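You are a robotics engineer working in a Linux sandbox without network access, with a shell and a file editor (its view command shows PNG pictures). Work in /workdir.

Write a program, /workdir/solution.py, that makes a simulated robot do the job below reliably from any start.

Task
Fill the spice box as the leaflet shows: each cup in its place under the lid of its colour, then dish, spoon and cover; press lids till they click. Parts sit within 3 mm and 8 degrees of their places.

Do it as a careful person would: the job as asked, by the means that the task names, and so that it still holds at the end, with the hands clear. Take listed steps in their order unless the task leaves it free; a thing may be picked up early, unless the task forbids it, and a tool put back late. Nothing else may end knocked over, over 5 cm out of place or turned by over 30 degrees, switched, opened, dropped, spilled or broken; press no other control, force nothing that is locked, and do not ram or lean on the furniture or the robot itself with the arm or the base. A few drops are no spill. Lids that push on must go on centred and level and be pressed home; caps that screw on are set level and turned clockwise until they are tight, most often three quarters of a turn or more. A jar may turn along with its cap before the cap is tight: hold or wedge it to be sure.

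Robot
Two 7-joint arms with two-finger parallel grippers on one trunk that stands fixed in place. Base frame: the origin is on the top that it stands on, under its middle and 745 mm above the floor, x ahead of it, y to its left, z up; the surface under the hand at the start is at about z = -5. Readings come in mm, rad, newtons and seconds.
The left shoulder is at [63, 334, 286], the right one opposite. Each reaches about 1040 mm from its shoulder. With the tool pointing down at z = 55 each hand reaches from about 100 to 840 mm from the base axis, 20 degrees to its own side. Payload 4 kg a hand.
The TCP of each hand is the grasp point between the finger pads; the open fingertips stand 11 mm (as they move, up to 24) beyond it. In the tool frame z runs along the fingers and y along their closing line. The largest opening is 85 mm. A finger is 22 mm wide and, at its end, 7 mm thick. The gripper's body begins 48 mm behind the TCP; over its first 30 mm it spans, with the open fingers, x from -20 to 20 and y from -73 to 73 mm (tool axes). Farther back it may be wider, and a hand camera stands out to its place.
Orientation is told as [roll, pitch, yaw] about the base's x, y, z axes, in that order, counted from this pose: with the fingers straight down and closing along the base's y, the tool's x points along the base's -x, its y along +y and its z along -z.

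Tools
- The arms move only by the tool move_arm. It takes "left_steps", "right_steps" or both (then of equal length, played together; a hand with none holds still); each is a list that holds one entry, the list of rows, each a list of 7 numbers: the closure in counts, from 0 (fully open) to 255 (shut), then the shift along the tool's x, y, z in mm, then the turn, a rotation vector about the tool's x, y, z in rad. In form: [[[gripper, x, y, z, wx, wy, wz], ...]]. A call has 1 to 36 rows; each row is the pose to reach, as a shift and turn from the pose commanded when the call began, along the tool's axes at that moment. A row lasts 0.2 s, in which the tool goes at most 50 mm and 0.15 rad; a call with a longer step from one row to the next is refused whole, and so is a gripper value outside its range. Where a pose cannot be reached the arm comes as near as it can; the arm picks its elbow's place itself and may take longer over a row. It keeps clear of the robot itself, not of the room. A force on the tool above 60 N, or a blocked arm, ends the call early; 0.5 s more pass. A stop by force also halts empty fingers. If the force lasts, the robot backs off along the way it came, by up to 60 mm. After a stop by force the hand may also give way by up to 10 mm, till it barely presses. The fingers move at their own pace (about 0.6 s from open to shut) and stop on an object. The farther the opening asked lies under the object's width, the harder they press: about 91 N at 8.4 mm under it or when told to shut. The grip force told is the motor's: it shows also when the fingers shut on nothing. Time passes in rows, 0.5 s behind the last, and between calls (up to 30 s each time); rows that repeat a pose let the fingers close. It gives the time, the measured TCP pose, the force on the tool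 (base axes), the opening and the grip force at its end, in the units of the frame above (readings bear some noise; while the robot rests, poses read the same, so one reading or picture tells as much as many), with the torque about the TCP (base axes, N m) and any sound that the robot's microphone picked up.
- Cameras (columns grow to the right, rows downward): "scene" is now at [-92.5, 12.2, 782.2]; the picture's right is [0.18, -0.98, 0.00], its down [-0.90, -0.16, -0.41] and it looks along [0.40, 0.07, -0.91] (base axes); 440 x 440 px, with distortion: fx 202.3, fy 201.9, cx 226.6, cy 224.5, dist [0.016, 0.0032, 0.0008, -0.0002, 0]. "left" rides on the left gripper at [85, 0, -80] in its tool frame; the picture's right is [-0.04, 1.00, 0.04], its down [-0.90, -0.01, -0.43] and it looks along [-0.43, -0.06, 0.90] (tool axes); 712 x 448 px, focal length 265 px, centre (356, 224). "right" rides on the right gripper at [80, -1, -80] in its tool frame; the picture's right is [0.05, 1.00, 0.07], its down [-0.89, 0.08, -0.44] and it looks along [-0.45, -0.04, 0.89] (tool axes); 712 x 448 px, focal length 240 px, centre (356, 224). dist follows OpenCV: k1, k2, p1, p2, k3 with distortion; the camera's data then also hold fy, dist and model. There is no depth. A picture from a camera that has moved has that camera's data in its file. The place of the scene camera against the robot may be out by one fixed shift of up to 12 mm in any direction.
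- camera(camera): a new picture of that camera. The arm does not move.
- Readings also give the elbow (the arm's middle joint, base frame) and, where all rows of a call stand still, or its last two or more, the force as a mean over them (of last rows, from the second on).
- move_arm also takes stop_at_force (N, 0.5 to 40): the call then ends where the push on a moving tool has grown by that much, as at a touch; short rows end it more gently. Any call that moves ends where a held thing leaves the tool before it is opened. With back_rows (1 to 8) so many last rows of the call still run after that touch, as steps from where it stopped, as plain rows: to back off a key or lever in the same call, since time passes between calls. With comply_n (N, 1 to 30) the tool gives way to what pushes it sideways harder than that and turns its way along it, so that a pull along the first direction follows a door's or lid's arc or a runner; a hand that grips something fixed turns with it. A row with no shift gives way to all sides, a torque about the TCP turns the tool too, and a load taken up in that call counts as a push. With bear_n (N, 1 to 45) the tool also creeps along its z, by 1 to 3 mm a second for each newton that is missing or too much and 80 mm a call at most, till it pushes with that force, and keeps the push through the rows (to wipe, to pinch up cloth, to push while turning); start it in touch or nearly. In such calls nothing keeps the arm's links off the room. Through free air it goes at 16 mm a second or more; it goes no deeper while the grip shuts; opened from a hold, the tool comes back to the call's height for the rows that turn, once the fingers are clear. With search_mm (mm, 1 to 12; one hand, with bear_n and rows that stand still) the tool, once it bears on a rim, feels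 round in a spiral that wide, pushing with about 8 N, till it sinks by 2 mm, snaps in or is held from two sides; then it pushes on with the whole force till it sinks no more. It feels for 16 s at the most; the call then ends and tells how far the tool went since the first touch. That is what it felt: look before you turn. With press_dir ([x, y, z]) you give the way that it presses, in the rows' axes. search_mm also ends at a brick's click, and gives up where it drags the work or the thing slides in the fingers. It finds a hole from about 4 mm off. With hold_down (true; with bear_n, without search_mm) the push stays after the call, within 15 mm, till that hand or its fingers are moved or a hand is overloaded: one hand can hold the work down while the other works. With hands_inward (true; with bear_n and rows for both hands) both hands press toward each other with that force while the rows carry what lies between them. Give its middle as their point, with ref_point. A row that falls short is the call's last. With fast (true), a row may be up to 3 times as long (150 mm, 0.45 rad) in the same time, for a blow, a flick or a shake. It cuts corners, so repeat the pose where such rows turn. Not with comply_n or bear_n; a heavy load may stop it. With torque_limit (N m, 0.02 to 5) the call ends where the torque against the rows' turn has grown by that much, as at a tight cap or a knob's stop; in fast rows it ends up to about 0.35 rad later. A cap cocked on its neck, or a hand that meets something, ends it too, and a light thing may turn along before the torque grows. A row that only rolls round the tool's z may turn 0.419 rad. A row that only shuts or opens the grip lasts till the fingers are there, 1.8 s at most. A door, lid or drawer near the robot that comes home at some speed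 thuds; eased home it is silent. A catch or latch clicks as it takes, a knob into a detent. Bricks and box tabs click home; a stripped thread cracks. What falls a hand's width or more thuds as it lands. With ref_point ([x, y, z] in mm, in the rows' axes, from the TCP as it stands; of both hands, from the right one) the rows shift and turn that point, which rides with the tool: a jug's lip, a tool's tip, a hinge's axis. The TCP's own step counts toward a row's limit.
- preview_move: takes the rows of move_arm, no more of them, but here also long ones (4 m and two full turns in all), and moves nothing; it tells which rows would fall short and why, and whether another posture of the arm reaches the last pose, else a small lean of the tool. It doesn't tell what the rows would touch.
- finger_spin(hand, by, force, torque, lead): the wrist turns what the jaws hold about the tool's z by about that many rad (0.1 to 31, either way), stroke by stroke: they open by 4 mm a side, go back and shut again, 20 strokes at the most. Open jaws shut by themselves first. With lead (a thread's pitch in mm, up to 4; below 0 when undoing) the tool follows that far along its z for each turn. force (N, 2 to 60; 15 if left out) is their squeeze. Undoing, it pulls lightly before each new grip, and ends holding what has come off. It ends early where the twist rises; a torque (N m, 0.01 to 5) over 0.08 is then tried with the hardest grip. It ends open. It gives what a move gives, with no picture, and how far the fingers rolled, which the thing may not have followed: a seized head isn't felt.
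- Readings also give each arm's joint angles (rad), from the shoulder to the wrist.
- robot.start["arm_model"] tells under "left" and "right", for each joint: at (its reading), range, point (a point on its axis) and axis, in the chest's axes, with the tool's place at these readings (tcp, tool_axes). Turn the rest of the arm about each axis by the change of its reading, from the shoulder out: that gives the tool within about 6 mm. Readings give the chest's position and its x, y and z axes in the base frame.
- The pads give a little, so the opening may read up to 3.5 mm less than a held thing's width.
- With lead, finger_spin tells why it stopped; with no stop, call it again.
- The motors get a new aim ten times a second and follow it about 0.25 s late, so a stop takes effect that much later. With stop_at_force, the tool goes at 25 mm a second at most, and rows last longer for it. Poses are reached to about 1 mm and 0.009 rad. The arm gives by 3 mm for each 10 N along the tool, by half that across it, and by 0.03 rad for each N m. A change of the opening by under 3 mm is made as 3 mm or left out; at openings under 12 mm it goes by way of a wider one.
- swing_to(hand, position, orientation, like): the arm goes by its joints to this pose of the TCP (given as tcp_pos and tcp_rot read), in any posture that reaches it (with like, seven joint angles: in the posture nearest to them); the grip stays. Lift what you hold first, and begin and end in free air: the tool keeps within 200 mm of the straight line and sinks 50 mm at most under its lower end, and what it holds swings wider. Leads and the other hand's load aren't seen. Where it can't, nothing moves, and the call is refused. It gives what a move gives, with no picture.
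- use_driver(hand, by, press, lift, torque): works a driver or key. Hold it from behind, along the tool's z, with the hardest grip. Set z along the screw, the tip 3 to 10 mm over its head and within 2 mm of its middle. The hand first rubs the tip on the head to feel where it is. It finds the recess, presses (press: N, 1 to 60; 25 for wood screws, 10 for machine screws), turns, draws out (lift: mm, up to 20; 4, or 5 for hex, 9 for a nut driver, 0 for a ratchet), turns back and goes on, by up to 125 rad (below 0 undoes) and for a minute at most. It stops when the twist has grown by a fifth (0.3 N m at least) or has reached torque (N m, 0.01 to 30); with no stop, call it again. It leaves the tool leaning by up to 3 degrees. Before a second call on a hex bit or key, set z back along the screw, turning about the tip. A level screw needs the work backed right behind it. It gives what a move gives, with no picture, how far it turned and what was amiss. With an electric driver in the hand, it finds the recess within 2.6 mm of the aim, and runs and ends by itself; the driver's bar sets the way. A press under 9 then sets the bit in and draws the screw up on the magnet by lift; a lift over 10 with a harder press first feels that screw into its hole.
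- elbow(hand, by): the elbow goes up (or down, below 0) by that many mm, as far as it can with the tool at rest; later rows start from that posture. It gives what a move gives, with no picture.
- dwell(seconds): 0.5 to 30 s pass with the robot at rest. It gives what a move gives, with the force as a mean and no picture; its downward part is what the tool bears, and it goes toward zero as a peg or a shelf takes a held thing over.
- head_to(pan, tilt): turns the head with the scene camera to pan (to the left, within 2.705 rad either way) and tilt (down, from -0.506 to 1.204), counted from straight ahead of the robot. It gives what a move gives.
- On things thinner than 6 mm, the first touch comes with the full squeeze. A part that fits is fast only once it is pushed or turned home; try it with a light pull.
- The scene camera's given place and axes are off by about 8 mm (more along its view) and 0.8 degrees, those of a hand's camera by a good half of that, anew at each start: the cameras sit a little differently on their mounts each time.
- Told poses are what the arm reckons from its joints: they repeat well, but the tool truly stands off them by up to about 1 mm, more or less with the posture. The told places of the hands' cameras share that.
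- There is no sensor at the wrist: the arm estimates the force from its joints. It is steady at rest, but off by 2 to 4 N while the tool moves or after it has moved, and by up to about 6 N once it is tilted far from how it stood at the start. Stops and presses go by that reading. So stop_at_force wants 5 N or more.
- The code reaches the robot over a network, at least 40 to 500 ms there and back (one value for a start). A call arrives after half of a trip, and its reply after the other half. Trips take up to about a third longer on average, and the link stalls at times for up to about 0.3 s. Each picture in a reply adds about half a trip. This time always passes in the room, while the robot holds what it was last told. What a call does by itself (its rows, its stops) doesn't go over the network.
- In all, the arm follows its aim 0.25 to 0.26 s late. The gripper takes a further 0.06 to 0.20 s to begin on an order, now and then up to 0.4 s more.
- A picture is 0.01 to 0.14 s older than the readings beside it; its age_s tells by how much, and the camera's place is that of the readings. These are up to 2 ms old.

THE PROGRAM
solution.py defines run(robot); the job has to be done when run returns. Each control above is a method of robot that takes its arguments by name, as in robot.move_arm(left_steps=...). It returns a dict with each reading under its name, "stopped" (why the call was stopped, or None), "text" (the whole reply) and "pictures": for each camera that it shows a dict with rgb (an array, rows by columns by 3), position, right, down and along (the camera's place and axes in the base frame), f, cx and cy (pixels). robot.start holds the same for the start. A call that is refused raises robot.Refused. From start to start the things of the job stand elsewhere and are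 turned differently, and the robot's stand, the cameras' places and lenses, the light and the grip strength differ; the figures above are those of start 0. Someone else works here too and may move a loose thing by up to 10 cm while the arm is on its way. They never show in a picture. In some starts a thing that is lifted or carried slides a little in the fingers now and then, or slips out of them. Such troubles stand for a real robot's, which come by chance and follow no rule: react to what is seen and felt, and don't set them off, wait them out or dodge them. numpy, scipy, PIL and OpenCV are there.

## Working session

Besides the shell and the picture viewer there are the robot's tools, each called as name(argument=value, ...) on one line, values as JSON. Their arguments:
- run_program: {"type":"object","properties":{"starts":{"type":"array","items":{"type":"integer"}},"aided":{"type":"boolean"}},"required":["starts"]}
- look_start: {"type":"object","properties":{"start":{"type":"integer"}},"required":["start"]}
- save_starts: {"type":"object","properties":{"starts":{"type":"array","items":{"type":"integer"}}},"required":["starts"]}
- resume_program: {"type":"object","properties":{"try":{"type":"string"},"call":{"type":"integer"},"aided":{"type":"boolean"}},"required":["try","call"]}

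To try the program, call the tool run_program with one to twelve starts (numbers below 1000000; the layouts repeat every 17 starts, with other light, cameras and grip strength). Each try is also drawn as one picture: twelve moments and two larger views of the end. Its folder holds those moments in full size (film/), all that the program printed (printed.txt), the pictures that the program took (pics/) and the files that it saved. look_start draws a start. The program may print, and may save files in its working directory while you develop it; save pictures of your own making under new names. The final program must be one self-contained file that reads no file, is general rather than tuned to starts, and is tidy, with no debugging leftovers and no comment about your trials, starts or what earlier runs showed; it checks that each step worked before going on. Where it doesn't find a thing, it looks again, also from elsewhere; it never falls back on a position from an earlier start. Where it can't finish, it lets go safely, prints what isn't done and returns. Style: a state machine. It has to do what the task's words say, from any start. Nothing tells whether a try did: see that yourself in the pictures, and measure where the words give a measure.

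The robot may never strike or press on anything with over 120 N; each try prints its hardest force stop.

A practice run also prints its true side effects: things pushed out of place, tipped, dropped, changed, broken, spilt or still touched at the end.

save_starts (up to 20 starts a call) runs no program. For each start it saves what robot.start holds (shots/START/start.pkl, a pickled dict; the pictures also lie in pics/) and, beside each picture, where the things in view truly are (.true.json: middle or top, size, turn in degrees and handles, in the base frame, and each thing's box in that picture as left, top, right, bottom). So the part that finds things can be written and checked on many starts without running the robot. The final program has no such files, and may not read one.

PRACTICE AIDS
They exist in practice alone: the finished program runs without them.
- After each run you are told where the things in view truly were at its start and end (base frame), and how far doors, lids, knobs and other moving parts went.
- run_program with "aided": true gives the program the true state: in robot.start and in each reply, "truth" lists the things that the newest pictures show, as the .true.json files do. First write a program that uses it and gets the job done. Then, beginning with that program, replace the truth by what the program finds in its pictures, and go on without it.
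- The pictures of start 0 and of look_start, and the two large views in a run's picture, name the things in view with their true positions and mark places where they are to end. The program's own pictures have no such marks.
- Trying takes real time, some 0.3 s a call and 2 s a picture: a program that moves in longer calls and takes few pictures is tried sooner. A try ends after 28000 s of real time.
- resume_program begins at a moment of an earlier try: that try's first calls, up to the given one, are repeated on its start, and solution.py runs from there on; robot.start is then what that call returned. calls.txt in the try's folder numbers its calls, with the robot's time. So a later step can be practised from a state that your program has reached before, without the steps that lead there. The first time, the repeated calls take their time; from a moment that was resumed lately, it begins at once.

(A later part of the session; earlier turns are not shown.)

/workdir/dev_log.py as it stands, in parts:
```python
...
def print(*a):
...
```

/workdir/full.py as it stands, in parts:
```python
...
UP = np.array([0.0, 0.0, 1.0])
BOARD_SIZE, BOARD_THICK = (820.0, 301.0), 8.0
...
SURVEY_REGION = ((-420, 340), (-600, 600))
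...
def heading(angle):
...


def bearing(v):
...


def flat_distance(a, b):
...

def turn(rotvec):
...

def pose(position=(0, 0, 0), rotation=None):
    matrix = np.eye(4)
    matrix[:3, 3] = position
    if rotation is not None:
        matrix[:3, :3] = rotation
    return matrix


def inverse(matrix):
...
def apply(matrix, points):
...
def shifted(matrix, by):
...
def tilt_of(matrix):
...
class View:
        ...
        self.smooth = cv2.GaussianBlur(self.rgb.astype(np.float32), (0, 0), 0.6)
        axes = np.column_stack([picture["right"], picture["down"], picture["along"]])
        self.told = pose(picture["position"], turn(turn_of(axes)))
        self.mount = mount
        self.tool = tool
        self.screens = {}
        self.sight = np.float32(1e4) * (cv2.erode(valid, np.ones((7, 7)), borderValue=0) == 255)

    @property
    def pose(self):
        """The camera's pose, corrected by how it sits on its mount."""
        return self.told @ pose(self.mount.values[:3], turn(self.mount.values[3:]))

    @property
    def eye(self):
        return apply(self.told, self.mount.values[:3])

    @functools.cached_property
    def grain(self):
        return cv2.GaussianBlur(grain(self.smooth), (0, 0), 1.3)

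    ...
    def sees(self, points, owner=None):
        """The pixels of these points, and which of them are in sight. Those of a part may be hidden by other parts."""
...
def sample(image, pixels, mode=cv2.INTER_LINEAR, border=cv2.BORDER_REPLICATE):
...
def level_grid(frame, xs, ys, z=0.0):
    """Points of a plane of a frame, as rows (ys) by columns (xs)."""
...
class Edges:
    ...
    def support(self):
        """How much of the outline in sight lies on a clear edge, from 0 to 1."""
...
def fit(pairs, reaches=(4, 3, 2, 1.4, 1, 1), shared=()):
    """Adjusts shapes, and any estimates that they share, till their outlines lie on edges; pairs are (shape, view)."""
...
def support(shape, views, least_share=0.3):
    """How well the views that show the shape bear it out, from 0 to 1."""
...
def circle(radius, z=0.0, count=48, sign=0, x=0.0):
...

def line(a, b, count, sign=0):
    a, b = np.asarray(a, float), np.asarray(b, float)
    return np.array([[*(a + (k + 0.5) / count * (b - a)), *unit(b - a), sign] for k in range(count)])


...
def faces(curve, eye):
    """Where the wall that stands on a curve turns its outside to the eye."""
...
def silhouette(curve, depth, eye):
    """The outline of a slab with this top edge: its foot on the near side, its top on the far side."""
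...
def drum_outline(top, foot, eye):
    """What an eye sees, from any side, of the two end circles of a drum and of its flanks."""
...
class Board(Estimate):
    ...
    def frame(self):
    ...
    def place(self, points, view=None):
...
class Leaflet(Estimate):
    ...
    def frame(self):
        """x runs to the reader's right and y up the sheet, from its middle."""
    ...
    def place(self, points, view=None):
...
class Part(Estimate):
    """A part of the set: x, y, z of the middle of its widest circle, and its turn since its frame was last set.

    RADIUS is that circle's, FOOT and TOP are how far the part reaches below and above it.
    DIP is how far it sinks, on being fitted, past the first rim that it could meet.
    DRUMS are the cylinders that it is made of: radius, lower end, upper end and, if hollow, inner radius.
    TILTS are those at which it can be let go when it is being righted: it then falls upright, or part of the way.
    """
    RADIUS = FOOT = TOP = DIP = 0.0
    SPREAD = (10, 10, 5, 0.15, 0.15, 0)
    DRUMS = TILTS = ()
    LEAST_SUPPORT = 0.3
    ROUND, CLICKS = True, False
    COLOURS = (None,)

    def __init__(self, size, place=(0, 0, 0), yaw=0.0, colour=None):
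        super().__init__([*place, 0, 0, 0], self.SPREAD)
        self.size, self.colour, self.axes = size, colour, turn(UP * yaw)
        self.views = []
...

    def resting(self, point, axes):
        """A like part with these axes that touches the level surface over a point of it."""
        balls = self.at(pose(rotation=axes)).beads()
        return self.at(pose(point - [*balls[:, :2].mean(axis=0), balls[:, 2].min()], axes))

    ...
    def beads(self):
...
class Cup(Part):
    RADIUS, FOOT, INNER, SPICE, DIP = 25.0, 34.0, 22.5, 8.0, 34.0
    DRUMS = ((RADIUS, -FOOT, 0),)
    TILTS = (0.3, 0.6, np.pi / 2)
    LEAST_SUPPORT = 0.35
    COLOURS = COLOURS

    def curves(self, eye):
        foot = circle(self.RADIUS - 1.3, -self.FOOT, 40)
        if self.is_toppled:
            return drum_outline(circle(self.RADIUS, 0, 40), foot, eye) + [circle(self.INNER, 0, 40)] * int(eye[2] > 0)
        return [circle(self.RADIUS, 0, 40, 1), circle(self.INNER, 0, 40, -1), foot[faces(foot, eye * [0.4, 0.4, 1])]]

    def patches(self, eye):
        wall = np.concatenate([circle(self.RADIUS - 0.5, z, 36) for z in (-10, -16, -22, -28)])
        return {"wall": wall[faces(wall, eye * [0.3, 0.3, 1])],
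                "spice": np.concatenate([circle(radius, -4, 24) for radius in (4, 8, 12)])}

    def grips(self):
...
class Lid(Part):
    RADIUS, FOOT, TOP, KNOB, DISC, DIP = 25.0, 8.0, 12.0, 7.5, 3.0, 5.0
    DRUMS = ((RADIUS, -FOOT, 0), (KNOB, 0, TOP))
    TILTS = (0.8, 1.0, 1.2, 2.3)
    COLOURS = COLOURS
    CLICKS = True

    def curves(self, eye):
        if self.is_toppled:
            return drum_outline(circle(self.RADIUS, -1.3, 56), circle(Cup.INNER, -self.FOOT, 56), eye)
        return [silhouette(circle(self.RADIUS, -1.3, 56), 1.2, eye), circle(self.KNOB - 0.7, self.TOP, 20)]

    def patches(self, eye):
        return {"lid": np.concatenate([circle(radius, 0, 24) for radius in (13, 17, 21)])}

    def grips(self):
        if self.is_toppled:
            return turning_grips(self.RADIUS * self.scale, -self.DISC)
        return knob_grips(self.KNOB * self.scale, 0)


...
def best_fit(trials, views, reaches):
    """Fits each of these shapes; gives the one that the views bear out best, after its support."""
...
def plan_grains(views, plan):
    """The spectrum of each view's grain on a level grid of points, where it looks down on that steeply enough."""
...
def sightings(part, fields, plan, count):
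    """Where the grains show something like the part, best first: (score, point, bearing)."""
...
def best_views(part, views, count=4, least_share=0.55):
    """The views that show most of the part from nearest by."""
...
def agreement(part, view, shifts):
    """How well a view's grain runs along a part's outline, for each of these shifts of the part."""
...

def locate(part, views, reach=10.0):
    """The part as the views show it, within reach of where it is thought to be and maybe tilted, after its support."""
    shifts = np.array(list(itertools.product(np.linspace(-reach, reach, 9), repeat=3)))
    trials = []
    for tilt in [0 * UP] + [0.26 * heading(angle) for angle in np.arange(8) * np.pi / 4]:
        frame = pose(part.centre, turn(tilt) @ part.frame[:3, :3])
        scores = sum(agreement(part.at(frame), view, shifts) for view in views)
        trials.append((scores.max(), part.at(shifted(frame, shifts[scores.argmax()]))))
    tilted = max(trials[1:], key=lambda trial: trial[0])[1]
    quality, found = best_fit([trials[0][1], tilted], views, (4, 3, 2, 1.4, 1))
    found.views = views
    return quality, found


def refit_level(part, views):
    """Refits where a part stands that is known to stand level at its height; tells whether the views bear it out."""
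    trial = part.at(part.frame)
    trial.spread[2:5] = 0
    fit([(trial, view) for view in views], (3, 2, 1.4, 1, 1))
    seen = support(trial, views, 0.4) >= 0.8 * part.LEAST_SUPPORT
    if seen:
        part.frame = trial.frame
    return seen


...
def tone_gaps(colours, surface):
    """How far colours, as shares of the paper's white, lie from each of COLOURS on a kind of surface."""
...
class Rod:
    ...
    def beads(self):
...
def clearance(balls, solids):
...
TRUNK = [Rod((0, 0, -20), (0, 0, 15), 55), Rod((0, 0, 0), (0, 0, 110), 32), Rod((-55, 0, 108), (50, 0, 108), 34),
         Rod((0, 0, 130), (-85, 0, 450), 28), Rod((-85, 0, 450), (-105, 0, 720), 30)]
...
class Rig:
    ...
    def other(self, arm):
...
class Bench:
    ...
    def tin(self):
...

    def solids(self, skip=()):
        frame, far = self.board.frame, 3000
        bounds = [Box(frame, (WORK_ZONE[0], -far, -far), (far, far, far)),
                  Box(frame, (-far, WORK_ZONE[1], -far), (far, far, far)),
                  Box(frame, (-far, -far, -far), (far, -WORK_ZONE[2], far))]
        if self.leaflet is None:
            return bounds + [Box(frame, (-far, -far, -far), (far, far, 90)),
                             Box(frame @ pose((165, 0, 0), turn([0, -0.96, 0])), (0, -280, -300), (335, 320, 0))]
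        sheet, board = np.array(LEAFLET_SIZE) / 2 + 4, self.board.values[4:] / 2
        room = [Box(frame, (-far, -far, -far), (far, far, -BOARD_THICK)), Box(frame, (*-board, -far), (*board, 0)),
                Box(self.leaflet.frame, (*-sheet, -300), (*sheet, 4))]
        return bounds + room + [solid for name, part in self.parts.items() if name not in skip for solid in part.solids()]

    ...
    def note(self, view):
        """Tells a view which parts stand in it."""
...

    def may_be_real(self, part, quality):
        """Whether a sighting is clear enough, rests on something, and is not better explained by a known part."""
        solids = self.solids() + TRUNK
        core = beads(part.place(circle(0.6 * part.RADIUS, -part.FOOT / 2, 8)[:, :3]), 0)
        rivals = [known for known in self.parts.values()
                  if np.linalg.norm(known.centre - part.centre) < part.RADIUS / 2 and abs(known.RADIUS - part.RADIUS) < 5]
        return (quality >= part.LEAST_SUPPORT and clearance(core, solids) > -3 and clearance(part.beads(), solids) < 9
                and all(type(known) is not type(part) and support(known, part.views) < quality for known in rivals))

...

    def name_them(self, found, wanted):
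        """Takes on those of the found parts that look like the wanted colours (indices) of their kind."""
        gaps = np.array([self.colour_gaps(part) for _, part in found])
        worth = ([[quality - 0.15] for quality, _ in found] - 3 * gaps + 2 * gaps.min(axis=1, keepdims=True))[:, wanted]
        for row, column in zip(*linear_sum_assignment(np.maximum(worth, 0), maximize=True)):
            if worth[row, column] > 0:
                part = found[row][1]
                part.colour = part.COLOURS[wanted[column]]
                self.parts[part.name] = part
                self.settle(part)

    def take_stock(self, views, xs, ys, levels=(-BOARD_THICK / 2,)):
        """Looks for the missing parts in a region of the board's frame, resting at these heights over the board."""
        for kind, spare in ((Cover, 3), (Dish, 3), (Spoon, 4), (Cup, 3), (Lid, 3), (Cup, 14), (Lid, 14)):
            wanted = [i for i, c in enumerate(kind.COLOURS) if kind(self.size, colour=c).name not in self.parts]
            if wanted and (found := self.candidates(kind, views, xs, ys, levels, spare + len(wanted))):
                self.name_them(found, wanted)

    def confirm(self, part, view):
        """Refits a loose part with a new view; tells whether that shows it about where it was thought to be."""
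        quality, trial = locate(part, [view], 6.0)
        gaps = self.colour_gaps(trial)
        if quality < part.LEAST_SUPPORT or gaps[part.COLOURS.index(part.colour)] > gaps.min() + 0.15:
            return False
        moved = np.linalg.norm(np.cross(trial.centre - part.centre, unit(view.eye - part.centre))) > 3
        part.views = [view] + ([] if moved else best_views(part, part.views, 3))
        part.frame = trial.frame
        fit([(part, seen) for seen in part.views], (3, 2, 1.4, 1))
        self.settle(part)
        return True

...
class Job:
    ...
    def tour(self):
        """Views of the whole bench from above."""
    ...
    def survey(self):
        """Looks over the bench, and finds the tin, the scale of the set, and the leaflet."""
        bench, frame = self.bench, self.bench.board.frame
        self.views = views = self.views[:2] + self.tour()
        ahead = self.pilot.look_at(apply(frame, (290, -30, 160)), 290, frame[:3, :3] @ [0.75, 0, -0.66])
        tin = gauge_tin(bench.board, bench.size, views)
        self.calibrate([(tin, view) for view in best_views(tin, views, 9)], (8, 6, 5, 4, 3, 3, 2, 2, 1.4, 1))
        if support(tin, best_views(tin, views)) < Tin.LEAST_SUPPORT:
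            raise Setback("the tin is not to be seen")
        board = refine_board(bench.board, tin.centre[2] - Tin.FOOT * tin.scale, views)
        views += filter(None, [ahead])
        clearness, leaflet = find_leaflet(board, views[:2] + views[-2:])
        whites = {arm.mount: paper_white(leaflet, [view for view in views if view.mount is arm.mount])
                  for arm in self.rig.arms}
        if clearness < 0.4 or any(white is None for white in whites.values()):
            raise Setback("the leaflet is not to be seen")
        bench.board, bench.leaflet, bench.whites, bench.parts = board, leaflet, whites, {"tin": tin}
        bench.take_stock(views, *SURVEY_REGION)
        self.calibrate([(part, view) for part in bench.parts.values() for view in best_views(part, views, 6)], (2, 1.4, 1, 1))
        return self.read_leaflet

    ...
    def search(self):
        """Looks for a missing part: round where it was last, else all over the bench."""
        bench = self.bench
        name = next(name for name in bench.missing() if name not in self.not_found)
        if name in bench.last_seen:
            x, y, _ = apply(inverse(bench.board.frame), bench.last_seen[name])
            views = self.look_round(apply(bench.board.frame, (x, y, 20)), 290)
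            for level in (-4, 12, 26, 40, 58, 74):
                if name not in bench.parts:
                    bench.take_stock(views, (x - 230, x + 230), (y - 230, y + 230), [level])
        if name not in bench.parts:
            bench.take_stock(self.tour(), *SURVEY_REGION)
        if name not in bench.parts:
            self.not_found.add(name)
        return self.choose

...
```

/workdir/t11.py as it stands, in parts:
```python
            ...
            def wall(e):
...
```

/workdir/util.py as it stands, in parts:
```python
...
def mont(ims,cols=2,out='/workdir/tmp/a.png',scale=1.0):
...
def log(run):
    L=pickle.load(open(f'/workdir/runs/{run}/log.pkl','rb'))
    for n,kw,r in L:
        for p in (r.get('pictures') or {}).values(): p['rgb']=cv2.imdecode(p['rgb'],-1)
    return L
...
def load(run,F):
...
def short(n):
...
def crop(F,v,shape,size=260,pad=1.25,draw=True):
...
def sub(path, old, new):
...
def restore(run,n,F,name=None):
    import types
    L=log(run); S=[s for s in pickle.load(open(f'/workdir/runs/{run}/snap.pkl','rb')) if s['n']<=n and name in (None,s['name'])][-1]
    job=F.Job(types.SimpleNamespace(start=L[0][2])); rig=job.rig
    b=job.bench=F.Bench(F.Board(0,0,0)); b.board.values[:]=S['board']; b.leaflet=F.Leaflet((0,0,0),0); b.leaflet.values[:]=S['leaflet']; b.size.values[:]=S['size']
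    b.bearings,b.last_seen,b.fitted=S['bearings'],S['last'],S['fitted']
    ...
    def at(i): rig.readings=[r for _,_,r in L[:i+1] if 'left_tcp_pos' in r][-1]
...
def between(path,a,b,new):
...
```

run_program(starts=[7,9,10], aided=true)

```text
start 7: the program ran to its end; ended at 861 s after 404 calls; force stops 0; side effects: none; picture: runs/020_start7/film.png
truly, at the start (base frame, mm): spice tin middle [376.0, -73.0, 41.0], turned 80.0 degrees; yellow turmeric cup middle [356.0, 320.0, 22.0], turned -32.0 degrees; red chilli cup middle [296.0, 234.0, 22.0], turned 98.0 degrees; green coriander cup middle [145.0, 40.0, 14.0], turned -4.0 degrees; white ginger cup middle [229.0, 11.0, 22.0], turned 11.0 degrees; blue mustard cup middle [218.0, 279.0, 22.0], turned -149.0 degrees; orange cumin cup middle [137.0, 173.0, 14.0], turned -81.0 degrees; black pepper cup middle [513.0, 357.0, 14.0], turned -108.0 degrees; inner dish middle [366.0, 121.0, 12.0], turned 50.0 degrees; brass spice spoon middle [239.0, -79.0, 9.0], turned 89.0 degrees; yellow cup lid middle [339.0, -498.0, 12.0], turned -104.0 degrees; red cup lid middle [566.0, -388.0, 7.0], turned 118.0 degrees; green cup lid middle [229.0, -421.0, 14.0], turned -28.0 degrees; white cup lid middle [236.0, -223.0, 14.0], turned -81.0 degrees; blue cup lid middle [376.0, -436.0, 14.0], turned 108.0 degrees; orange cup lid middle [105.0, -220.0, 7.0], turned 152.0 degrees
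truly, at the end (base frame, mm): 
Not fitted: yellow cup, red cup, green cup, white

start 9: the program ran to its end; ended at 892 s after 429 calls; force stops 0; side effects: spice cup turmeric on the floor; picture: runs/020_start9/film.png
truly, at the start (base frame, mm): spice tin middle [380.0, -48.0, 32.0], turned -107.0 degrees; yellow turmeric cup middle [275.0, 264.0, 15.0], turned -166.0 degrees; red chilli cup middle [484.0, 367.0, 12.0], turned -35.0 degrees; green coriander cup middle [190.0, 230.0, 12.0], turned 6.0 degrees; white ginger cup middle [368.0, 385.0, 11.0], turned -31.0 degrees; blue mustard cup middle [280.0, 342.0, 15.0], turned -125.0 degrees; orange cumin cup middle [378.0, 286.0, 15.0], turned 40.0 degrees; black pepper cup middle [243.0, 63.0, 15.0], turned -19.0 degrees; inner dish middle [406.0, 152.0, 7.0], turned -171.0 degrees; brass spice spoon middle [238.0, 6.0, 4.0], turned 159.0 degrees; yellow cup lid middle [269.0, -468.0, 1.0], turned 108.0 degrees; red cup lid middle [229.0, -104.0, 8.0], turned -92.0 degrees; green cup lid middle [360.0, -368.0, 8.0], turned -92.0 degrees; white cup lid middle [150.0, -400.0, 8.0], turned 119.0 degrees; blue cup lid middle [421.0, -399.0, 8.0], turned 15.0 degrees; orange cup lid middle [205.0, -197.0, 8.0], turned -64.0 degrees
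truly, at the end (base frame, mm): spice tin middle [380.0, -48.0, 32.0], turned -107.0 degrees; yellow turmeric cup middle [-673.0, 851.0, -725.0], turned 167.0 degrees; red chilli cup middle [484.0, 367.0, 12.0], turned -35.0 degrees; green coriander cup middle [129.0, 159.0, 8.0], turned 0.0 degrees; white ginger cup middle [368.0, 385.0, 11.0], turned -31.0 degrees; blue mustard cup middle [280.0, 342.0, 15.0], turned -125.0 degrees; orange cumin cup middle [316.0, 277.0, 23.0], turned 44.0 degrees; black pepper cup middle [105.0, 65.0, 8.0], turned 32.0 degrees; inner dish middle [406.0, 152.0, 7.0], turned -171.0 degrees; brass spice spoon middle [239.0, 5.0, 4.0], turned 158.0 degrees; yellow cup lid middle [273.0, -408.0, 10.0], turned -137.0 degrees; red cup lid middle [289.0, 18.0, 10.0], turned 124.0 degrees; green cup lid middle [245.0, 34.0, 10.0], turned 48.0 degrees; white cup lid middle [219.0, -361.0, 10.0], turned -31.0 degrees; blue cup lid middle [362.0, -405.0, 10.0], turned -15.0 degrees; orange cup lid middle [215.0, -278.0, 10.0], turned 82.0 degrees
Not fitted: yellow cup, red cup, green cup, white

start 10: the program ran to its end; ended at 1030 s after 508 calls; force stops 0; side effects: none; picture: runs/020_start10/film.png
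truly, at the start (base frame, mm): spice tin middle [388.0, -10.0, 40.0], turned -99.0 degrees; yellow turmeric cup middle [190.0, 353.0, 21.0], turned -154.0 degrees; red chilli cup middle [257.0, 143.0, 21.0], turned -157.0 degrees; green coriander cup middle [61.0, 86.0, 13.0], turned -3.0 degrees; white ginger cup middle [369.0, 408.0, 13.0], turned 37.0 degrees; blue mustard cup middle [219.0, 55.0, 21.0], turned -168.0 degrees; orange cumin cup middle [364.0, 312.0, 21.0], turned -47.0 degrees; black pepper cup middle [467.0, 353.0, 21.0], turned 35.0 degrees; inner dish middle [397.0, 173.0, 12.0], turned -2.0 degrees; brass spice spoon middle [261.0, -41.0, 8.0], turned -77.0 degrees; yellow cup lid middle [335.0, -387.0, 13.0], turned 32.0 degrees; red cup lid middle [603.0, -362.0, 5.0], turned -55.0 degrees; green cup lid middle [237.0, -120.0, 13.0], turned 51.0 degrees; white cup lid middle [106.0, -217.0, 5.0], turned 31.0 degrees; blue cup lid middle [424.0, -432.0, 12.0], turned -135.0 degrees; orange cup lid middle [272.0, -187.0, 13.0], turned -154.0 degrees
truly, at the end (base frame, mm): 
REFUSED swing_to it found no way there; nothing mo
REFUSED swing_to it found no way there; nothing mo
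REFUSED swing_to it found no way there; nothing mo
Not fitted: yellow cup, red cup, green cup, white
```

```bash
cd /workdir && for s in 7 9 10; do echo == $s; grep "toppl\|Setback\|#tour\|REFUSED" runs/020_start$s/out.txt | sed "s/'name': '[a-z ]*', //; s/'size': [^]]*], //; s/, 'foot_top_z[^}]*//; s/'centre': //" | cut -c1-140; done; python - <<'E'
from util import *
import glob
for run in ['020_start10','020_start7','020_start9','019_start1','019_start2','019_start14','019_start15']:
  L=pickle.load(open(f'runs/{run}/log.pkl','rb'))
  for i,(n,k,r) in enumerate(L):
    if n=='swing_to':
        p=[x[2] for x in L[:i] if 'left_tcp_pos' in x[2]][-1]; h=k['hand']
        print(run,i,h,np.round(p[h+'_joint angles'],1),round(k['like'][0],1),np.round(r.get(h+'_joint angles',0),1),round(r.get('time_s',0)-p['time_s']))
E
```

```text
== 7
#toppled green cup 63 {[82.0, 5.0, 23.0], 'yaw': 60.0, 'tilt': 90} [98.2 -3.8 22.9]
#toppled yellow cup 79 {[392.0, 286.0, 30.0], 'yaw': -135.0, 'tilt': 90} [408.4 273.5  29.9]
#toppled red cup 95 {[277.0, 200.0, 30.0], 'yaw': 105.0, 'tilt': 90} [258.6 196.7  30.8]
#toppled red cup 117 {[108.0, -81.0, 20.0], 'yaw': -120.0, 'tilt': 166} [113.2 -79.6  -3.1]
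#toppled white cup 135 {[229.0, 11.0, 22.0], 'yaw': 11.0, 'tilt': 0} [134.1  71.3  22.9]
#toppled white cup 151 {[229.0, 11.0, 22.0], 'yaw': 11.0, 'tilt': 0} [ 35.3 119.6  -4.6]
#toppled green lid 171 {[229.0, -421.0, 14.0], 'yaw': -28.0, 'tilt': 0} [ 307.6 -403.3   18.8]
#toppled yellow lid 187 {[339.0, -498.0, 12.0], 'yaw': -104.0, 'tilt': 16} [ 237.5 -464.8   18.7]
#toppled red lid 203 {[566.0, -388.0, 7.0], 'yaw': 118.0, 'tilt': 0} [ 477.9 -538.5   11. ]
Setback the fingers shut to 0.0 mm on the red lid
#toppled white lid 234 {[236.0, -223.0, 14.0], 'yaw': -81.0, 'tilt': 0} [235.3  10.1  17.3]
#toppled white lid 254 {[236.0, -223.0, 14.0], 'yaw': -81.0, 'tilt': 0} [112.5 277.   26. ]
#toppled orange lid 275 {[105.0, -220.0, 7.0], 'yaw': 152.0, 'tilt': 0} [ 229.5 -175.1   18. ]
#toppled orange lid 291 {[105.0, -220.0, 7.0], 'yaw': 152.0, 'tilt': 0} [ 118.1 -179.4   14.3]
#tour 361
== 9
#toppled yellow cup 58 {[283.0, 190.0, 22.0], 'yaw': 90.0, 'tilt': 90} [298.  195.7  25.1]
#toppled orange cup 73 {[316.0, 277.0, 23.0], 'yaw': 44.0, 'tilt': 89} [330.7 267.   23.4]
#toppled black cup 88 {[292.0, 76.0, 23.0], 'yaw': -60.0, 'tilt': 90} [277.5  68.4  22.4]
#toppled black cup 104 {[105.0, 65.0, 8.0], 'yaw': 32.0, 'tilt': 180} [112.6  62.1  -8.8]
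#toppled green cup 123 {[294.0, 70.0, 23.0], 'yaw': 76.0, 'tilt': 90} [276.8  68.1  21.3]
#toppled green cup 140 {[129.0, 159.0, 8.0], 'yaw': 0.0, 'tilt': 180} [131.1 162.1  -8.6]
#toppled yellow lid 156 {[273.0, -408.0, 10.0], 'yaw': -137.0, 'tilt': 146} [ 270.  -394.6   12. ]
#toppled orange lid 172 {[215.0, -278.0, 10.0], 'yaw': 82.0, 'tilt': 146} [ 206.9 -285.4   11.8]
Setback the black lid was stopped over its place: stopped in row 11 (left hand): the held thing left the tool; the commanded pose is now the
#toppled green lid 208 {[272.0, 40.0, 10.0], 'yaw': 20.0, 'tilt': 146} [281.5  56.7  12.1]
Setback the fingers shut to 0.0 mm on the green lid
#toppled white lid 237 {[215.0, -357.0, 10.0], 'yaw': -39.0, 'tilt': 146} [ 209.2 -365.3   11.9]
Setback the fingers shut to 41.2 mm on the white lid
#toppled red lid 269 {[247.0, 81.0, 8.0], 'yaw': 137.0, 'tilt': 180} [245.6  86.5  12.9]
Setback the fingers shut to 40.0 mm on the red lid
#toppled blue lid 297 {[359.0, -400.0, 10.0], 'yaw': -17.0, 'tilt': 146} [ 368.5 -381.7   12.3]
Setback the fingers shut to 0.0 mm on the blue lid
#tour 387
== 10
#toppled blue cup 58 {[94.0, 41.0, 21.0], 'yaw': -106.0, 'tilt': 89} [110.9  33.1  21.2]
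#toppled orange cup 74 {[310.0, 302.0, 29.0], 'yaw': -120.0, 'tilt': 90} [327.3 296.   27.3]
#toppled yellow cup 91 {[275.0, 275.0, 29.0], 'yaw': -59.0, 'tilt': 90} [254.8 267.1  29.1]
#toppled yellow cup 108 {[83.0, 184.0, 19.0], 'yaw': 51.0, 'tilt': 166} [ 88.3 180.1  -6.9]
#toppled white cup 123 {[369.0, 408.0, 13.0], 'yaw': 37.0, 'tilt': 0} [245.5 243.3  27.8]
#toppled white cup 138 {[369.0, 408.0, 13.0], 'yaw': 37.0, 'tilt': 0} [239.8 438.7  -6.8]
#toppled blue lid 154 {[424.0, -432.0, 12.0], 'yaw': -135.0, 'tilt': 20} [ 427.1 -382.5   17.5]
REFUSED swing_to it found no way there; nothing moved
Setback in _choose: it found no way there; nothing moved
REFUSED swing_to it found no way there; nothing moved
Setback in _choose: it found no way there; nothing moved
REFUSED swing_to it found no way there; nothing moved
Setback in _choose: it found no way there; nothing moved
#toppled blue cup 193 {[94.0, 41.0, 21.0], 'yaw': -106.0, 'tilt': 89} [ 92.2 -68.6  20.9]
#toppled orange cup 211 {[313.0, 305.0, 29.0], 'yaw': -121.0, 'tilt': 90} [279.1 268.2  27.9]
Setback the yellow cup met something 7 mm over its place
#toppled white cup 245 {[325.0, 316.0, 29.0], 'yaw': 120.0, 'tilt': 90} [339.4 325.4  27. ]
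#toppled white cup 260 {[319.0, 451.0, 18.0], 'yaw': 75.0, 'tilt': 167} [319.8 447.8  -5.6]
#toppled red cup 279 {[257.0, 143.0, 21.0], 'yaw': -157.0, 'tilt': 0} [292.   93.7  27.8]
#toppled red cup 294 {[257.0, 143.0, 21.0], 'yaw': -157.0, 'tilt': 0} [253.3 118.2   1.2]
Setback the fingers shut to 0.0 mm on the blue lid
#toppled orange lid 320 {[272.0, -187.0, 13.0], 'yaw': -154.0, 'tilt': 0} [ 147.7 -130.7    9.5]
#toppled yellow lid 336 {[335.0, -387.0, 13.0], 'yaw': 32.0, 'tilt': 0} [ 302.1 -318.    18. ]
#toppled white lid 355 {[106.0, -217.0, 5.0], 'yaw': 31.0, 'tilt': 0} [ 139.  -225.7    8.6]
#toppled white lid 371 {[106.0, -217.0, 5.0], 'yaw': 31.0, 'tilt': 0} [  69.6 -196.8   11.7]
#toppled red lid 392 {[603.0, -362.0, 5.0], 'yaw': -55.0, 'tilt': 0} [ 489.9 -379.3   16.8]
#toppled red lid 407 {[603.0, -362.0, 5.0], 'yaw': -55.0, 'tilt': 0} [ 492.5 -493.    10.1]
#tour 468
020_start10 158 right [-2.2  0.3 -1.8  1.8 -2.8 -1.4  2.7] -0.8 0 -344
020_start10 164 right [-2.4  0.2 -1.7  1.8 -3.  -1.4  3. ] -0.8 0 -350
020_start10 170 right [-2.5  0.1 -1.7  1.8 -3.  -1.4  3.1] -0.8 0 -357
020_start10 176 right [-2.4  0.1 -1.7  1.8 -3.  -1.4  3. ] -0.8 [-0.7 -0.   0.1  1.8  0.   1.4  0. ] 15
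020_start10 263 right [-0.7  0.1 -1.7  1.8  0.1  1.4 -0.1] 1.0 [ 0.8 -0.  -0.2  1.8 -0.   1.4  0. ] 5
020_start10 375 left [ 0.8 -0.2  1.2  1.8  0.2  1.4 -0.2] -0.6 [-0.4 -0.   0.1  1.8  0.   1.4 -0. ] 4
020_start7 4 right [-0.4 -0.1  0.8  1.8  0.1  1.4 -0.1] -1.2 [-1.1 -0.   0.1  1.8  0.   1.4 -0. ] 3
020_start7 23 left [ 0.4 -0.1  0.7  1.8  0.1  1.4 -0.1] -0.3 [-0.2 -0.   0.1  1.8  0.   1.4  0. ] 3
020_start7 100 right [-0.3 -0.1  0.8  1.8  0.1  1.4 -0.1] -1.2 [-1.2 -0.   0.   1.8  0.   1.4  0. ] 3
020_start7 155 right [-0.6  0.1 -1.7  1.8  0.1  1.4 -0.1] 1.0 [ 0.9 -0.  -0.2  1.8 -0.   1.4  0. ] 5
020_start7 218 right [ 1.1  0.1  2.4  1.8 -0.1  1.4  0.2] -1.2 [-1.2 -0.  -0.   1.8 -0.   1.4  0. ] 7
020_start7 237 left [ 0.4 -0.1  0.7  1.8  0.   1.4 -0.1] -0.3 [-0.3 -0.   0.   1.8 -0.   1.4  0. ] 3
020_start7 258 right [-2.7  0.2 -1.7  1.8  0.2  1.4 -0.2] -1.2 [-1.3 -0.  -0.1  1.8 -0.   1.4  0. ] 5
020_start7 318 right [-2.8  0.1 -1.6  1.8  0.1  1.4 -0. ] -1.2 [-1.5 -0.  -0.3  1.8 -0.   1.3  0. ] 5
020_start7 365 right [-0.5 -0.1  0.7  1.8  0.1  1.4 -0.1] -1.2 [-1.2 -0.   0.   1.8  0.   1.4  0. ] 3
020_start9 107 right [-0.8  0.1 -1.7  1.8  0.1  1.4 -0.1] 0.9 [ 0.6 -0.  -0.2  1.8 -0.   1.4  0. ] 5
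020_start9 253 left [ 0.7 -0.1  1.1  1.8  0.1  1.4 -0.2] -0.5 [-0.3 -0.   0.2  1.8  0.   1.4 -0. ] 4
020_start9 381 left [ 0.3 -0.1  0.8  1.9  0.1  1.4 -0.1] -0.5 [-0.5 -0.   0.   1.8  0.   1.4  0. ] 3
019_start1 12 left [ 1.9  0.1  2.5  1.8 -0.1  1.4  0.2] -0.4 [-0.4 -0.   0.   1.8 -0.   1.4  0. ] 7
019_start1 32 left [-0.3 -0.1  0.9  1.8  0.1  1.4 -0.1] -1.3 [-1.2 -0.   0.1  1.8  0.   1.4  0. ] 3
019_start2 37 right [-1.7 -0.1 -1.3  1.8 -0.1  1.4  0.2] -0.2 [-0.3 -0.  -0.1  1.8 -0.   1.4  0. ] 5
019_start2 146 left [-0.  -0.1  0.5  1.8  0.   1.4 -0. ] -0.6 [-0.6 -0.  -0.   1.8 -0.   1.4 -0. ] 3
019_start2 273 right [-0.2 -0.1  0.6  1.8  0.   1.4 -0. ] -0.8 [-0.7 -0.   0.1  1.8  0.   1.4  0. ] 3
019_start14 4 right [-0.4 -0.2  1.1  1.8  0.1  1.4 -0.2] -1.6 [-1.4 -0.   0.2  1.8  0.   1.4 -0. ] 4
019_start14 21 left [ 0.7 -0.1  0.7  1.8  0.1  1.4 -0.1] -0.0 [ 0.2 -0.   0.2  1.8  0.   1.4 -0. ] 3
019_start14 42 right [-0.9  0.4 -1.8  1.8  0.4  1.4 -0.5] 0.4 [ 0.4 -0.  -0.   1.8  0.   1.4  0. ] 5
019_start14 54 right [-0.6 -0.1  0.9  1.8  0.1  1.4 -0.1] -1.6 [-1.4 -0.   0.2  1.8  0.   1.4 -0. ] 3
019_start14 135 right [-0.8 -0.1  0.7  1.8  0.1  1.4 -0.1] -1.6 [-1.4 -0.   0.2  1.8  0.   1.4  0. ] 2
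019_start15 18 left [ 0.6 -0.1  0.6  1.8  0.   1.4 -0.1] -0.1 [ 0.1 -0.   0.2  1.8  0.   1.4 -0. ] 3
019_start15 61 right [-0.6 -0.1  0.8  1.8  0.1  1.4 -0.1] -1.5 [-1.4 -0.   0.1  1.8  0.   1.4 -0. ] 3
019_start15 235 right [-0.9 -0.1  0.6  1.8  0.   1.4 -0. ] -1.5 [-1.3 -0.   0.2  1.8  0.   1.4 -0. ] 2
019_start15 334 right [-2.2 -0.  -0.7  1.8 -0.   1.4  0. ] -1.5 [-1.6 -0.  -0.1  1.8  0.   1.3  0. ] 3
```

```bash
cd /workdir && python - <<'E'
from util import *
import full as F
ims=[]
for run in ['020_start7','020_start9','020_start10']:
    SN=[s for s in pickle.load(open(f'runs/{run}/snap.pkl','rb')) if s['name'].startswith('look ')]
    job,b,view,L=restore(run,SN[0]['n'],F,SN[0]['name'])
    for S in SN[:8]:
        name=S['name'][5:]; p=b.parts.get(name); T={}
        for _,_,r in L: T.update({short(t['name']):t for t in r.get('truth') or []})
        c=np.array(T[name]['centre']) if run=='020_start9' or p is None else p.place([0,0,-p.FOOT/2])
        best=None
        for i in range(SN[0]['n'],len(L)):
            if L[i][2].get('pictures'):
                (cn,pic),=L[i][2]['pictures'].items(); d=np.linalg.norm(np.array(pic['position'])-c)
                if best is None or d<best[0]:
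                    v=view(i)
                    if v.sees(F.circle(35,0,8)[:,:3]+c)[1].all(): best=(d,v)
        if best:
            im=crop(F,best[1],F.Cup(b.size,c+[0,0,17]),200,1.5,False); cv2.putText(im,name,(2,14),0,.5,(0,255,255),1); ims.append(im)
mont(ims,8)
E
```

```text
(no output)
```

View /workdir/tmp/a.png

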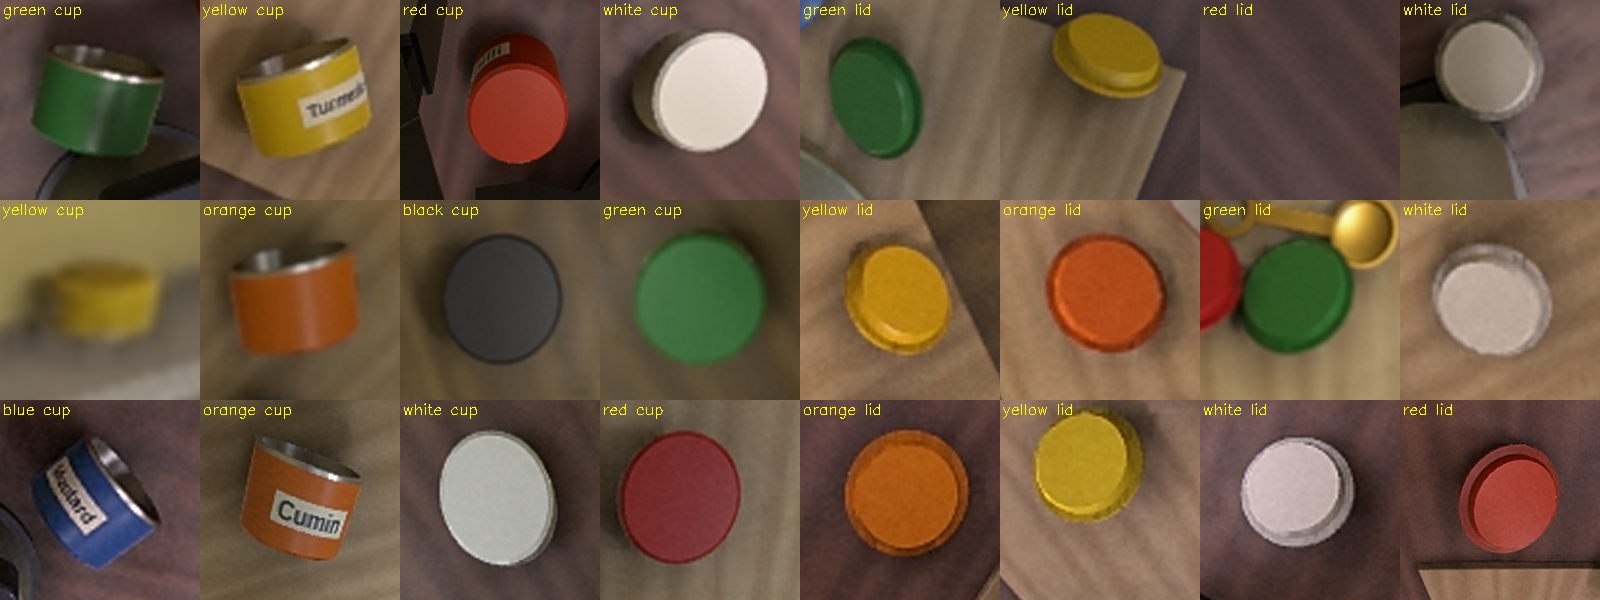

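```bash
cd /workdir && python - <<'E'
from util import sub,between
sub('src/d_shapes.py','''            return drum_outline(circle(self.RADIUS, 0, 40), foot, eye) + [circle(self.INNER, 0, 40)] * int(eye[2] > 0)
''','''            band = circle(self.RADIUS, -self.BAND, 40)
            return (drum_outline(circle(self.RADIUS, 0, 40), foot, eye) + [band[faces(band, eye)]]
                    + [circle(self.INNER, 0, 40)] * int(eye[2] > np.hypot(*eye[:2]) / 2))
''')
sub('src/d_shapes.py','RADIUS, FOOT, INNER, SPICE, DIP = 25.0, 34.0, 22.5, 8.0, 34.0','RADIUS, FOOT, INNER, BAND, SPICE, DIP = 25.0, 34.0, 22.5, 3.0, 8.0, 34.0')
sub('src/d_shapes.py','''        return {"wall": wall[faces(wall, eye * [0.3, 0.3, 1])],
                "spice": np.concatenate([circle(radius, -4, 24) for radius in (4, 8, 12)])}
''','''        wall = wall[faces(wall, eye * [0.3, 0.3, 1])]
        if self.is_toppled:
            return {"lid": disc(18, -self.FOOT) if tilt_of(self.axes) > 2.3 else wall}
        return {"wall": wall, "spice": disc(12, -4)}
''')
sub('src/d_shapes.py','''def line(a, b''','''def disc(radius, z):
    return np.concatenate([circle(radius * share, z, 24) for share in (1 / 3, 2 / 3, 1)])


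def line(a, b''')
sub('src/d_shapes.py','circle(Cup.INNER, -self.FOOT, 56)','circle(self.PLUG, -self.FOOT, 56)')
sub('src/d_shapes.py','RADIUS, FOOT, TOP, KNOB, DISC, DIP = 25.0, 8.0, 12.0, 7.5, 3.0, 5.0','RADIUS, FOOT, TOP, KNOB, PLUG, DISC, DIP = 25.0, 8.0, 12.0, 7.5, 20.5, 3.0, 5.0')
sub('src/d_shapes.py','''            return drum_outline(circle(self.RADIUS, -1.3, 56), circle(self.PLUG, -self.FOOT, 56), eye)
''','''            return [silhouette(circle(self.RADIUS, -2.5, 56), -1.2, eye), circle(self.PLUG, -self.FOOT, 20)]
''')
sub('src/d_shapes.py','''        return {"lid": np.concatenate([circle(radius, 0, 24) for radius in (13, 17, 21)])}''','''        if self.is_toppled:
            return {"lid": disc(16, -self.FOOT)}
        return {"lid": np.concatenate([circle(radius, 0, 24) for radius in (13, 17, 21)])}''')
sub('src/d_shapes.py','''    TILTS are those at which it can be let go''','''    FALLS are the tilts at which it may lie after a fall.
    TILTS are those at which it can be let go''')
sub('src/d_shapes.py','DRUMS = TILTS = ()','DRUMS = FALLS = TILTS = ()')
sub('src/d_shapes.py','    TILTS = (0.3, 0.6, np.pi / 2)','    FALLS, TILTS = (0.55, 1.1, np.pi / 2, 2.1, 2.6, 2.95), (0.3, 0.6, np.pi / 2)')
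sub('src/d_shapes.py','    TILTS = (0.8, 1.0, 1.2, 2.3)','    FALLS, TILTS = (0.55, 1.0, 2.1, 2.55, 3.0), (0.8, 1.0, 1.2, 2.3)')
sub('src/d_shapes.py','''    def resting(self, point, axes):''','''    @property
    def middle(self):
        return self.place(UP * (self.TOP - self.FOOT) / 2)

    def resting(self, point, axes):''')
between('src/e_find.py','def locate(','def refit_level(','''def tilted(tilts, count):
    """Axes that are tilted by these angles toward so many sides."""
    return [turn(tilt * heading(k * 2 * np.pi / count)) for tilt in tilts for k in range(count)]


def best_shifts(guesses, views, reach, count):
    """The likeliest of these guesses at a part, each shifted within reach to where the views agree with it most."""
    shifts = np.array(list(itertools.product(np.linspace(-reach, reach, 9), repeat=3)))
    scores = np.array([sum(agreement(guess, view, shifts) for view in views) for guess in guesses])
    return [guesses[i].at(shifted(guesses[i].frame, shifts[scores[i].argmax()]))
            for i in np.argsort(-scores.max(axis=1))[:count]]


def locate(part, views, reach=10.0):
    """The part as the views show it, within reach of where it is thought to be and maybe tilted, after its support."""
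    leaning = [part.at(pose(part.centre, tilt @ part.axes)) for tilt in tilted([0.26], 8)]
    trials = best_shifts([part], views, reach, 1) + best_shifts(leaning, views, reach, 1)
    quality, found = best_fit(trials, views, (4, 3, 2, 1.4, 1))
    found.views = views
    return quality, found


def locate_fallen(part, views):
    """The likeliest ways in which a part may lie round its centre, each also end over end, after their support."""
    def lying(middle, axes):
        return part.at(pose(middle + axes[:, 2] * part.FOOT / 2 * part.scale, axes))

    trials = best_shifts([lying(part.centre, axes) for axes in tilted(part.FALLS, 16)], views, 16, 4)
    for trial in trials[:]:
        fit([(trial, view) for view in views], (6, 5, 4, 3, 2))
        trials.append(lying(trial.place(-UP * part.FOOT / 2), trial.frame[:3, :3] * [1, -1, -1]))
    return [locate(trial.at(trial.frame), views, 2.0) for trial in trials]


def colour_spots(colour, views, whites, plan):
    """The points of a level grid at which the views show a patch of a colour, about as large as a lid; best first."""
    cell, total, count = np.linalg.norm(plan[0, 1] - plan[0, 0]), 0.0, 1.0
    for view in views:
        pixels, shown = view.sees(plan)
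        gaps = tone_gaps(sample(view.smooth, pixels) / whites[view.mount], "lid")
        likeness = np.exp(-(gaps[..., colour] / 0.25) ** 2) * (gaps.argmin(axis=2) == colour)
        inner, outer = (cv2.GaussianBlur(likeness, (0, 0), size / cell) for size in (12, 36))
        total, count = total + np.maximum(inner - 1.3 * outer, 0) * shown, count + shown
    score = total / count
    peaks = (score == maximum_filter(score, int(40 / cell))) & (score > 0.03)
    return plan[peaks][np.argsort(-score[peaks])]


''')
between('src/h_bench.py','    def may_be_real(','    def name_them(','''    def credit(self, part, quality):
        """What a sighting is worth: nothing unless it is clear, rests on something, and isn't that of a known part."""
        solids = self.solids(bounded=False) + TRUNK
        core = beads(part.place(circle(0.6 * part.RADIUS, -part.FOOT / 2, 8)[:, :3]), 0)
        gap = clearance(part.beads(), solids) + 1
        rivals = [known for known in self.parts.values()
                  if np.linalg.norm(known.centre - part.centre) < part.RADIUS / 2 and abs(known.RADIUS - part.RADIUS) < 5]
        second = sorted(support(part, [view]) for view in part.views)[-2:][0]
        real = (min(quality, 1.3 * second) >= part.LEAST_SUPPORT and clearance(core, solids) > -3 and gap < 10
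                and all(type(known) is not type(part) and support(known, part.views) < quality for known in rivals))
        return real * (quality - 0.02 * max(abs(gap) - 3, 0))

    def standing(self, kind, views, plan, count):
        """Sightings of parts of a kind that stand on a level grid of points, by their edges."""
        solids, plan = self.solids(bounded=False) + TRUNK, plan + UP * kind.FOOT * self.tin.scale
        hints = [kind(self.size, point, yaw) for _, point, yaw in sightings(kind(self.size), plan_grains(views, plan), plan, 60)
                 if clearance(beads([point - UP * (kind.FOOT - 7)], 0), solids) > -1]
        return [locate(hint, shown) for hint in hints[:count] if (shown := best_views(hint, views))]

    def spots(self, colour, views, plan):
        """Where something of a colour seems to lie on a level grid of points, other than the known things."""
        solids = self.solids(bounded=False) + TRUNK
        return [point for point in colour_spots(colour, views, self.whites, plan[::2, ::2] + UP * 20)
                if clearance(beads([point], 0), solids) > 0][:3]

    def fallen(self, kind, colour, views, plan):
        """Sightings of a part of a kind, however it lies on a level grid of points, by its colour."""
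        hints = [kind(self.size, point) for point in (self.spots(colour, views, plan) if kind.FALLS else ())]
        return [seen for hint in hints if (shown := best_views(hint, views, 3, 0.4)) for seen in locate_fallen(hint, shown)]

    def sifted(self, seen):
        """The best of the sightings at each place, after its credit."""
        found = []
        for credit, part in sorted(((self.credit(part, quality), part) for quality, part in seen), key=lambda pair: -pair[0]):
            if credit > 0 and all(flat_distance(part.middle, other.middle) > 30 for _, other in found):
                found.append((credit, part))
        return found

''')
between('src/h_bench.py','    def take_stock(','    def confirm(','''    def plan_of(self, xs, ys, level=-BOARD_THICK / 2):
        """A level grid over a region of the board's frame."""
        return level_grid(self.board.frame, np.arange(*xs, 2), np.arange(*ys, 2), level)

    def take_stock(self, views, plan, after_fall=False):
        """Looks for the missing parts on a level grid of points."""
        for kind, spare in ((Cover, 3), (Dish, 3), (Spoon, 4), (Cup, 3), (Lid, 3), (Cup, 14), (Lid, 14)):
            wanted = [i for i, c in enumerate(kind.COLOURS) if kind(self.size, colour=c).name not in self.parts]
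            seen = self.standing(kind, [self.note(view) for view in views], plan, spare + len(wanted)) if wanted else []
            for colour in wanted if after_fall and spare < 10 else ():
                seen += self.fallen(kind, colour, views, plan)
            if found := self.sifted(seen):
                self.name_them(found, wanted)

''')
sub('src/h_bench.py','''    def solids(self, skip=()):
''','''    def solids(self, skip=(), bounded=True):
''')
sub('src/h_bench.py','return bounds + room + [solid','return bounds * bounded + room + [solid')
sub('src/k_job.py','bench.take_stock(views, *SURVEY_REGION)','bench.take_stock(views, bench.plan_of(*SURVEY_REGION))')
sub('src/k_job.py','bench.take_stock(views, (x - 230, x + 230), (y - 230, y + 230), [level])','bench.take_stock(views, bench.plan_of((x - 230, x + 230), (y - 230, y + 230), level), True)')
sub('src/k_job.py','bench.take_stock(self.tour(), *SURVEY_REGION)','bench.take_stock(self.tour(), bench.plan_of(*SURVEY_REGION), True)')
E
sh build.sh; cat > t19.py <<'E'
from util import *
import full as F,sys,time
np.set_printoptions(precision=1)
for run in sys.argv[1:]:
    ims=[]
    SN=[s for s in pickle.load(open(f'runs/{run}/snap.pkl','rb')) if s['name'].startswith('look ')][-8:]
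    job,b,view,L=restore(run,SN[0]['n'],F,SN[0]['name']); T={}
    for _,_,r in L: T.update({short(t['name']):t for t in r.get('truth') or []})
    V=[view(i) for i in range(SN[0]['n'],len(L)) if L[i][2].get('pictures')]
    guess={S['name'][5:]:b.parts.pop(S['name'][5:],None) for S in SN}
    far={n:(F.Cup if 'cup' in n else F.Lid)(b.size,(0,5000+100*k,0),colour=n.split()[0]) for k,n in enumerate([f'{c} {k}' for c in F.COLOURS for k in ('cup','lid')]) if n not in b.parts}
    b.parts.update(far)
    for name,p in guess.items():
        c=np.array(T[name]['centre']) if run=='020_start9' or p is None else p.middle
        if c[2]<-100: continue
        vs=F.best_views(F.Lid(b.size,c),V,6); vs=[vs[0],next((v for v in vs[1:] if np.linalg.norm(v.eye-vs[0].eye)>90),vs[-1])]
        del b.parts[name]; x,y,_=F.apply(F.inverse(b.board.frame),c); t0=time.time(); sf=b.sifted; R=[]
        def sif(seen):
            R.extend((round(b.credit(p,q),2),round(np.degrees(F.tilt_of(p.frame))),round(np.degrees(F.bearing(p.frame[:3,2])))) for q,p in seen if F.flat_distance(p.middle,c)<40); return sf(seen)
        b.sifted=sif
        b.take_stock(vs,b.plan_of((x-200,x+260),(y-230,y+230)),True); b.sifted=sf; f=b.parts.get(name)
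        U=[]
        for r in sorted(R,reverse=True):
            if all(abs(r[1]-u[1])>25 or (abs((r[2]-u[2]+180)%360-180)>40 and 30<r[1]<150) for u in U): U.append(r)
        print(run,name,round(time.time()-t0),f and (f.middle-c),[(float(a),b_,c_) for a,b_,c_ in U[:3]])
        if f: ims+=[crop(F,vs[0],f,200,1.4)]
        else: b.parts[name]=far[name]
    mont(ims,8,f'tmp/{run}.png')
E
(python t19.py 020_start7 020_start9 > tmp/o1 2>&1 & python t19.py 020_start10 > tmp/o2 2>&1; wait; cat tmp/o1 tmp/o2 | cut -c1-220); python -c "
from util import *
mont([f'tmp/020_start{s}.png' for s in (7,9,10)],1)"
```

```text
Traceback (most recent call last):
  File "/workdir/t19.py", line 16, in <module>
    vs=F.best_views(F.Lid(b.size,c),V,6); vs=[vs[0],next((v for v in vs[1:] if np.linalg.norm(v.eye-vs[0].eye)>90),vs[-1])]
                                              ~~^^^
IndexError: list index out of range
Traceback (most recent call last):
  File "/workdir/t19.py", line 16, in <module>
    vs=F.best_views(F.Lid(b.size,c),V,6); vs=[vs[0],next((v for v in vs[1:] if np.linalg.norm(v.eye-vs[0].eye)>90),vs[-1])]
                                              ~~^^^
IndexError: list index out of range[ WARN:0@0.011] global loadsave.cpp:275 findDecoder imread_('tmp/020_start7.png'): can't open/read file: check file path/integrity
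[ WARN:0@0.011] global loadsave.cpp:275 findDecoder imread_('tmp/020_start9.png'): can't open/read file: check file path/integrity
[ WARN:0@0.011] global loadsave.cpp:275 findDecoder imread_('tmp/020_start10.png'): can't open/read file: check file path/integrity
Traceback (most recent call last):
  File "<string>", line 3, in <module>
    mont([f'tmp/020_start{s}.png' for s in (7,9,10)],1)
    ~~~~^^^^^^^^^^^^^^^^^^^^^^^^^^^^^^^^^^^^^^^^^^^^^^^
  File "/workdir/util.py", line 10, in mont
    h=max(i.shape[0] for i in ims); w=max(i.shape[1] for i in ims)
  File "/workdir/util.py", line 10, in <genexpr>
    h=max(i.shape[0] for i in ims); w=max(i.shape[1] for i in ims)
          ^^^^^^^
AttributeError: 'NoneType' object has no attribute 'shape'
```

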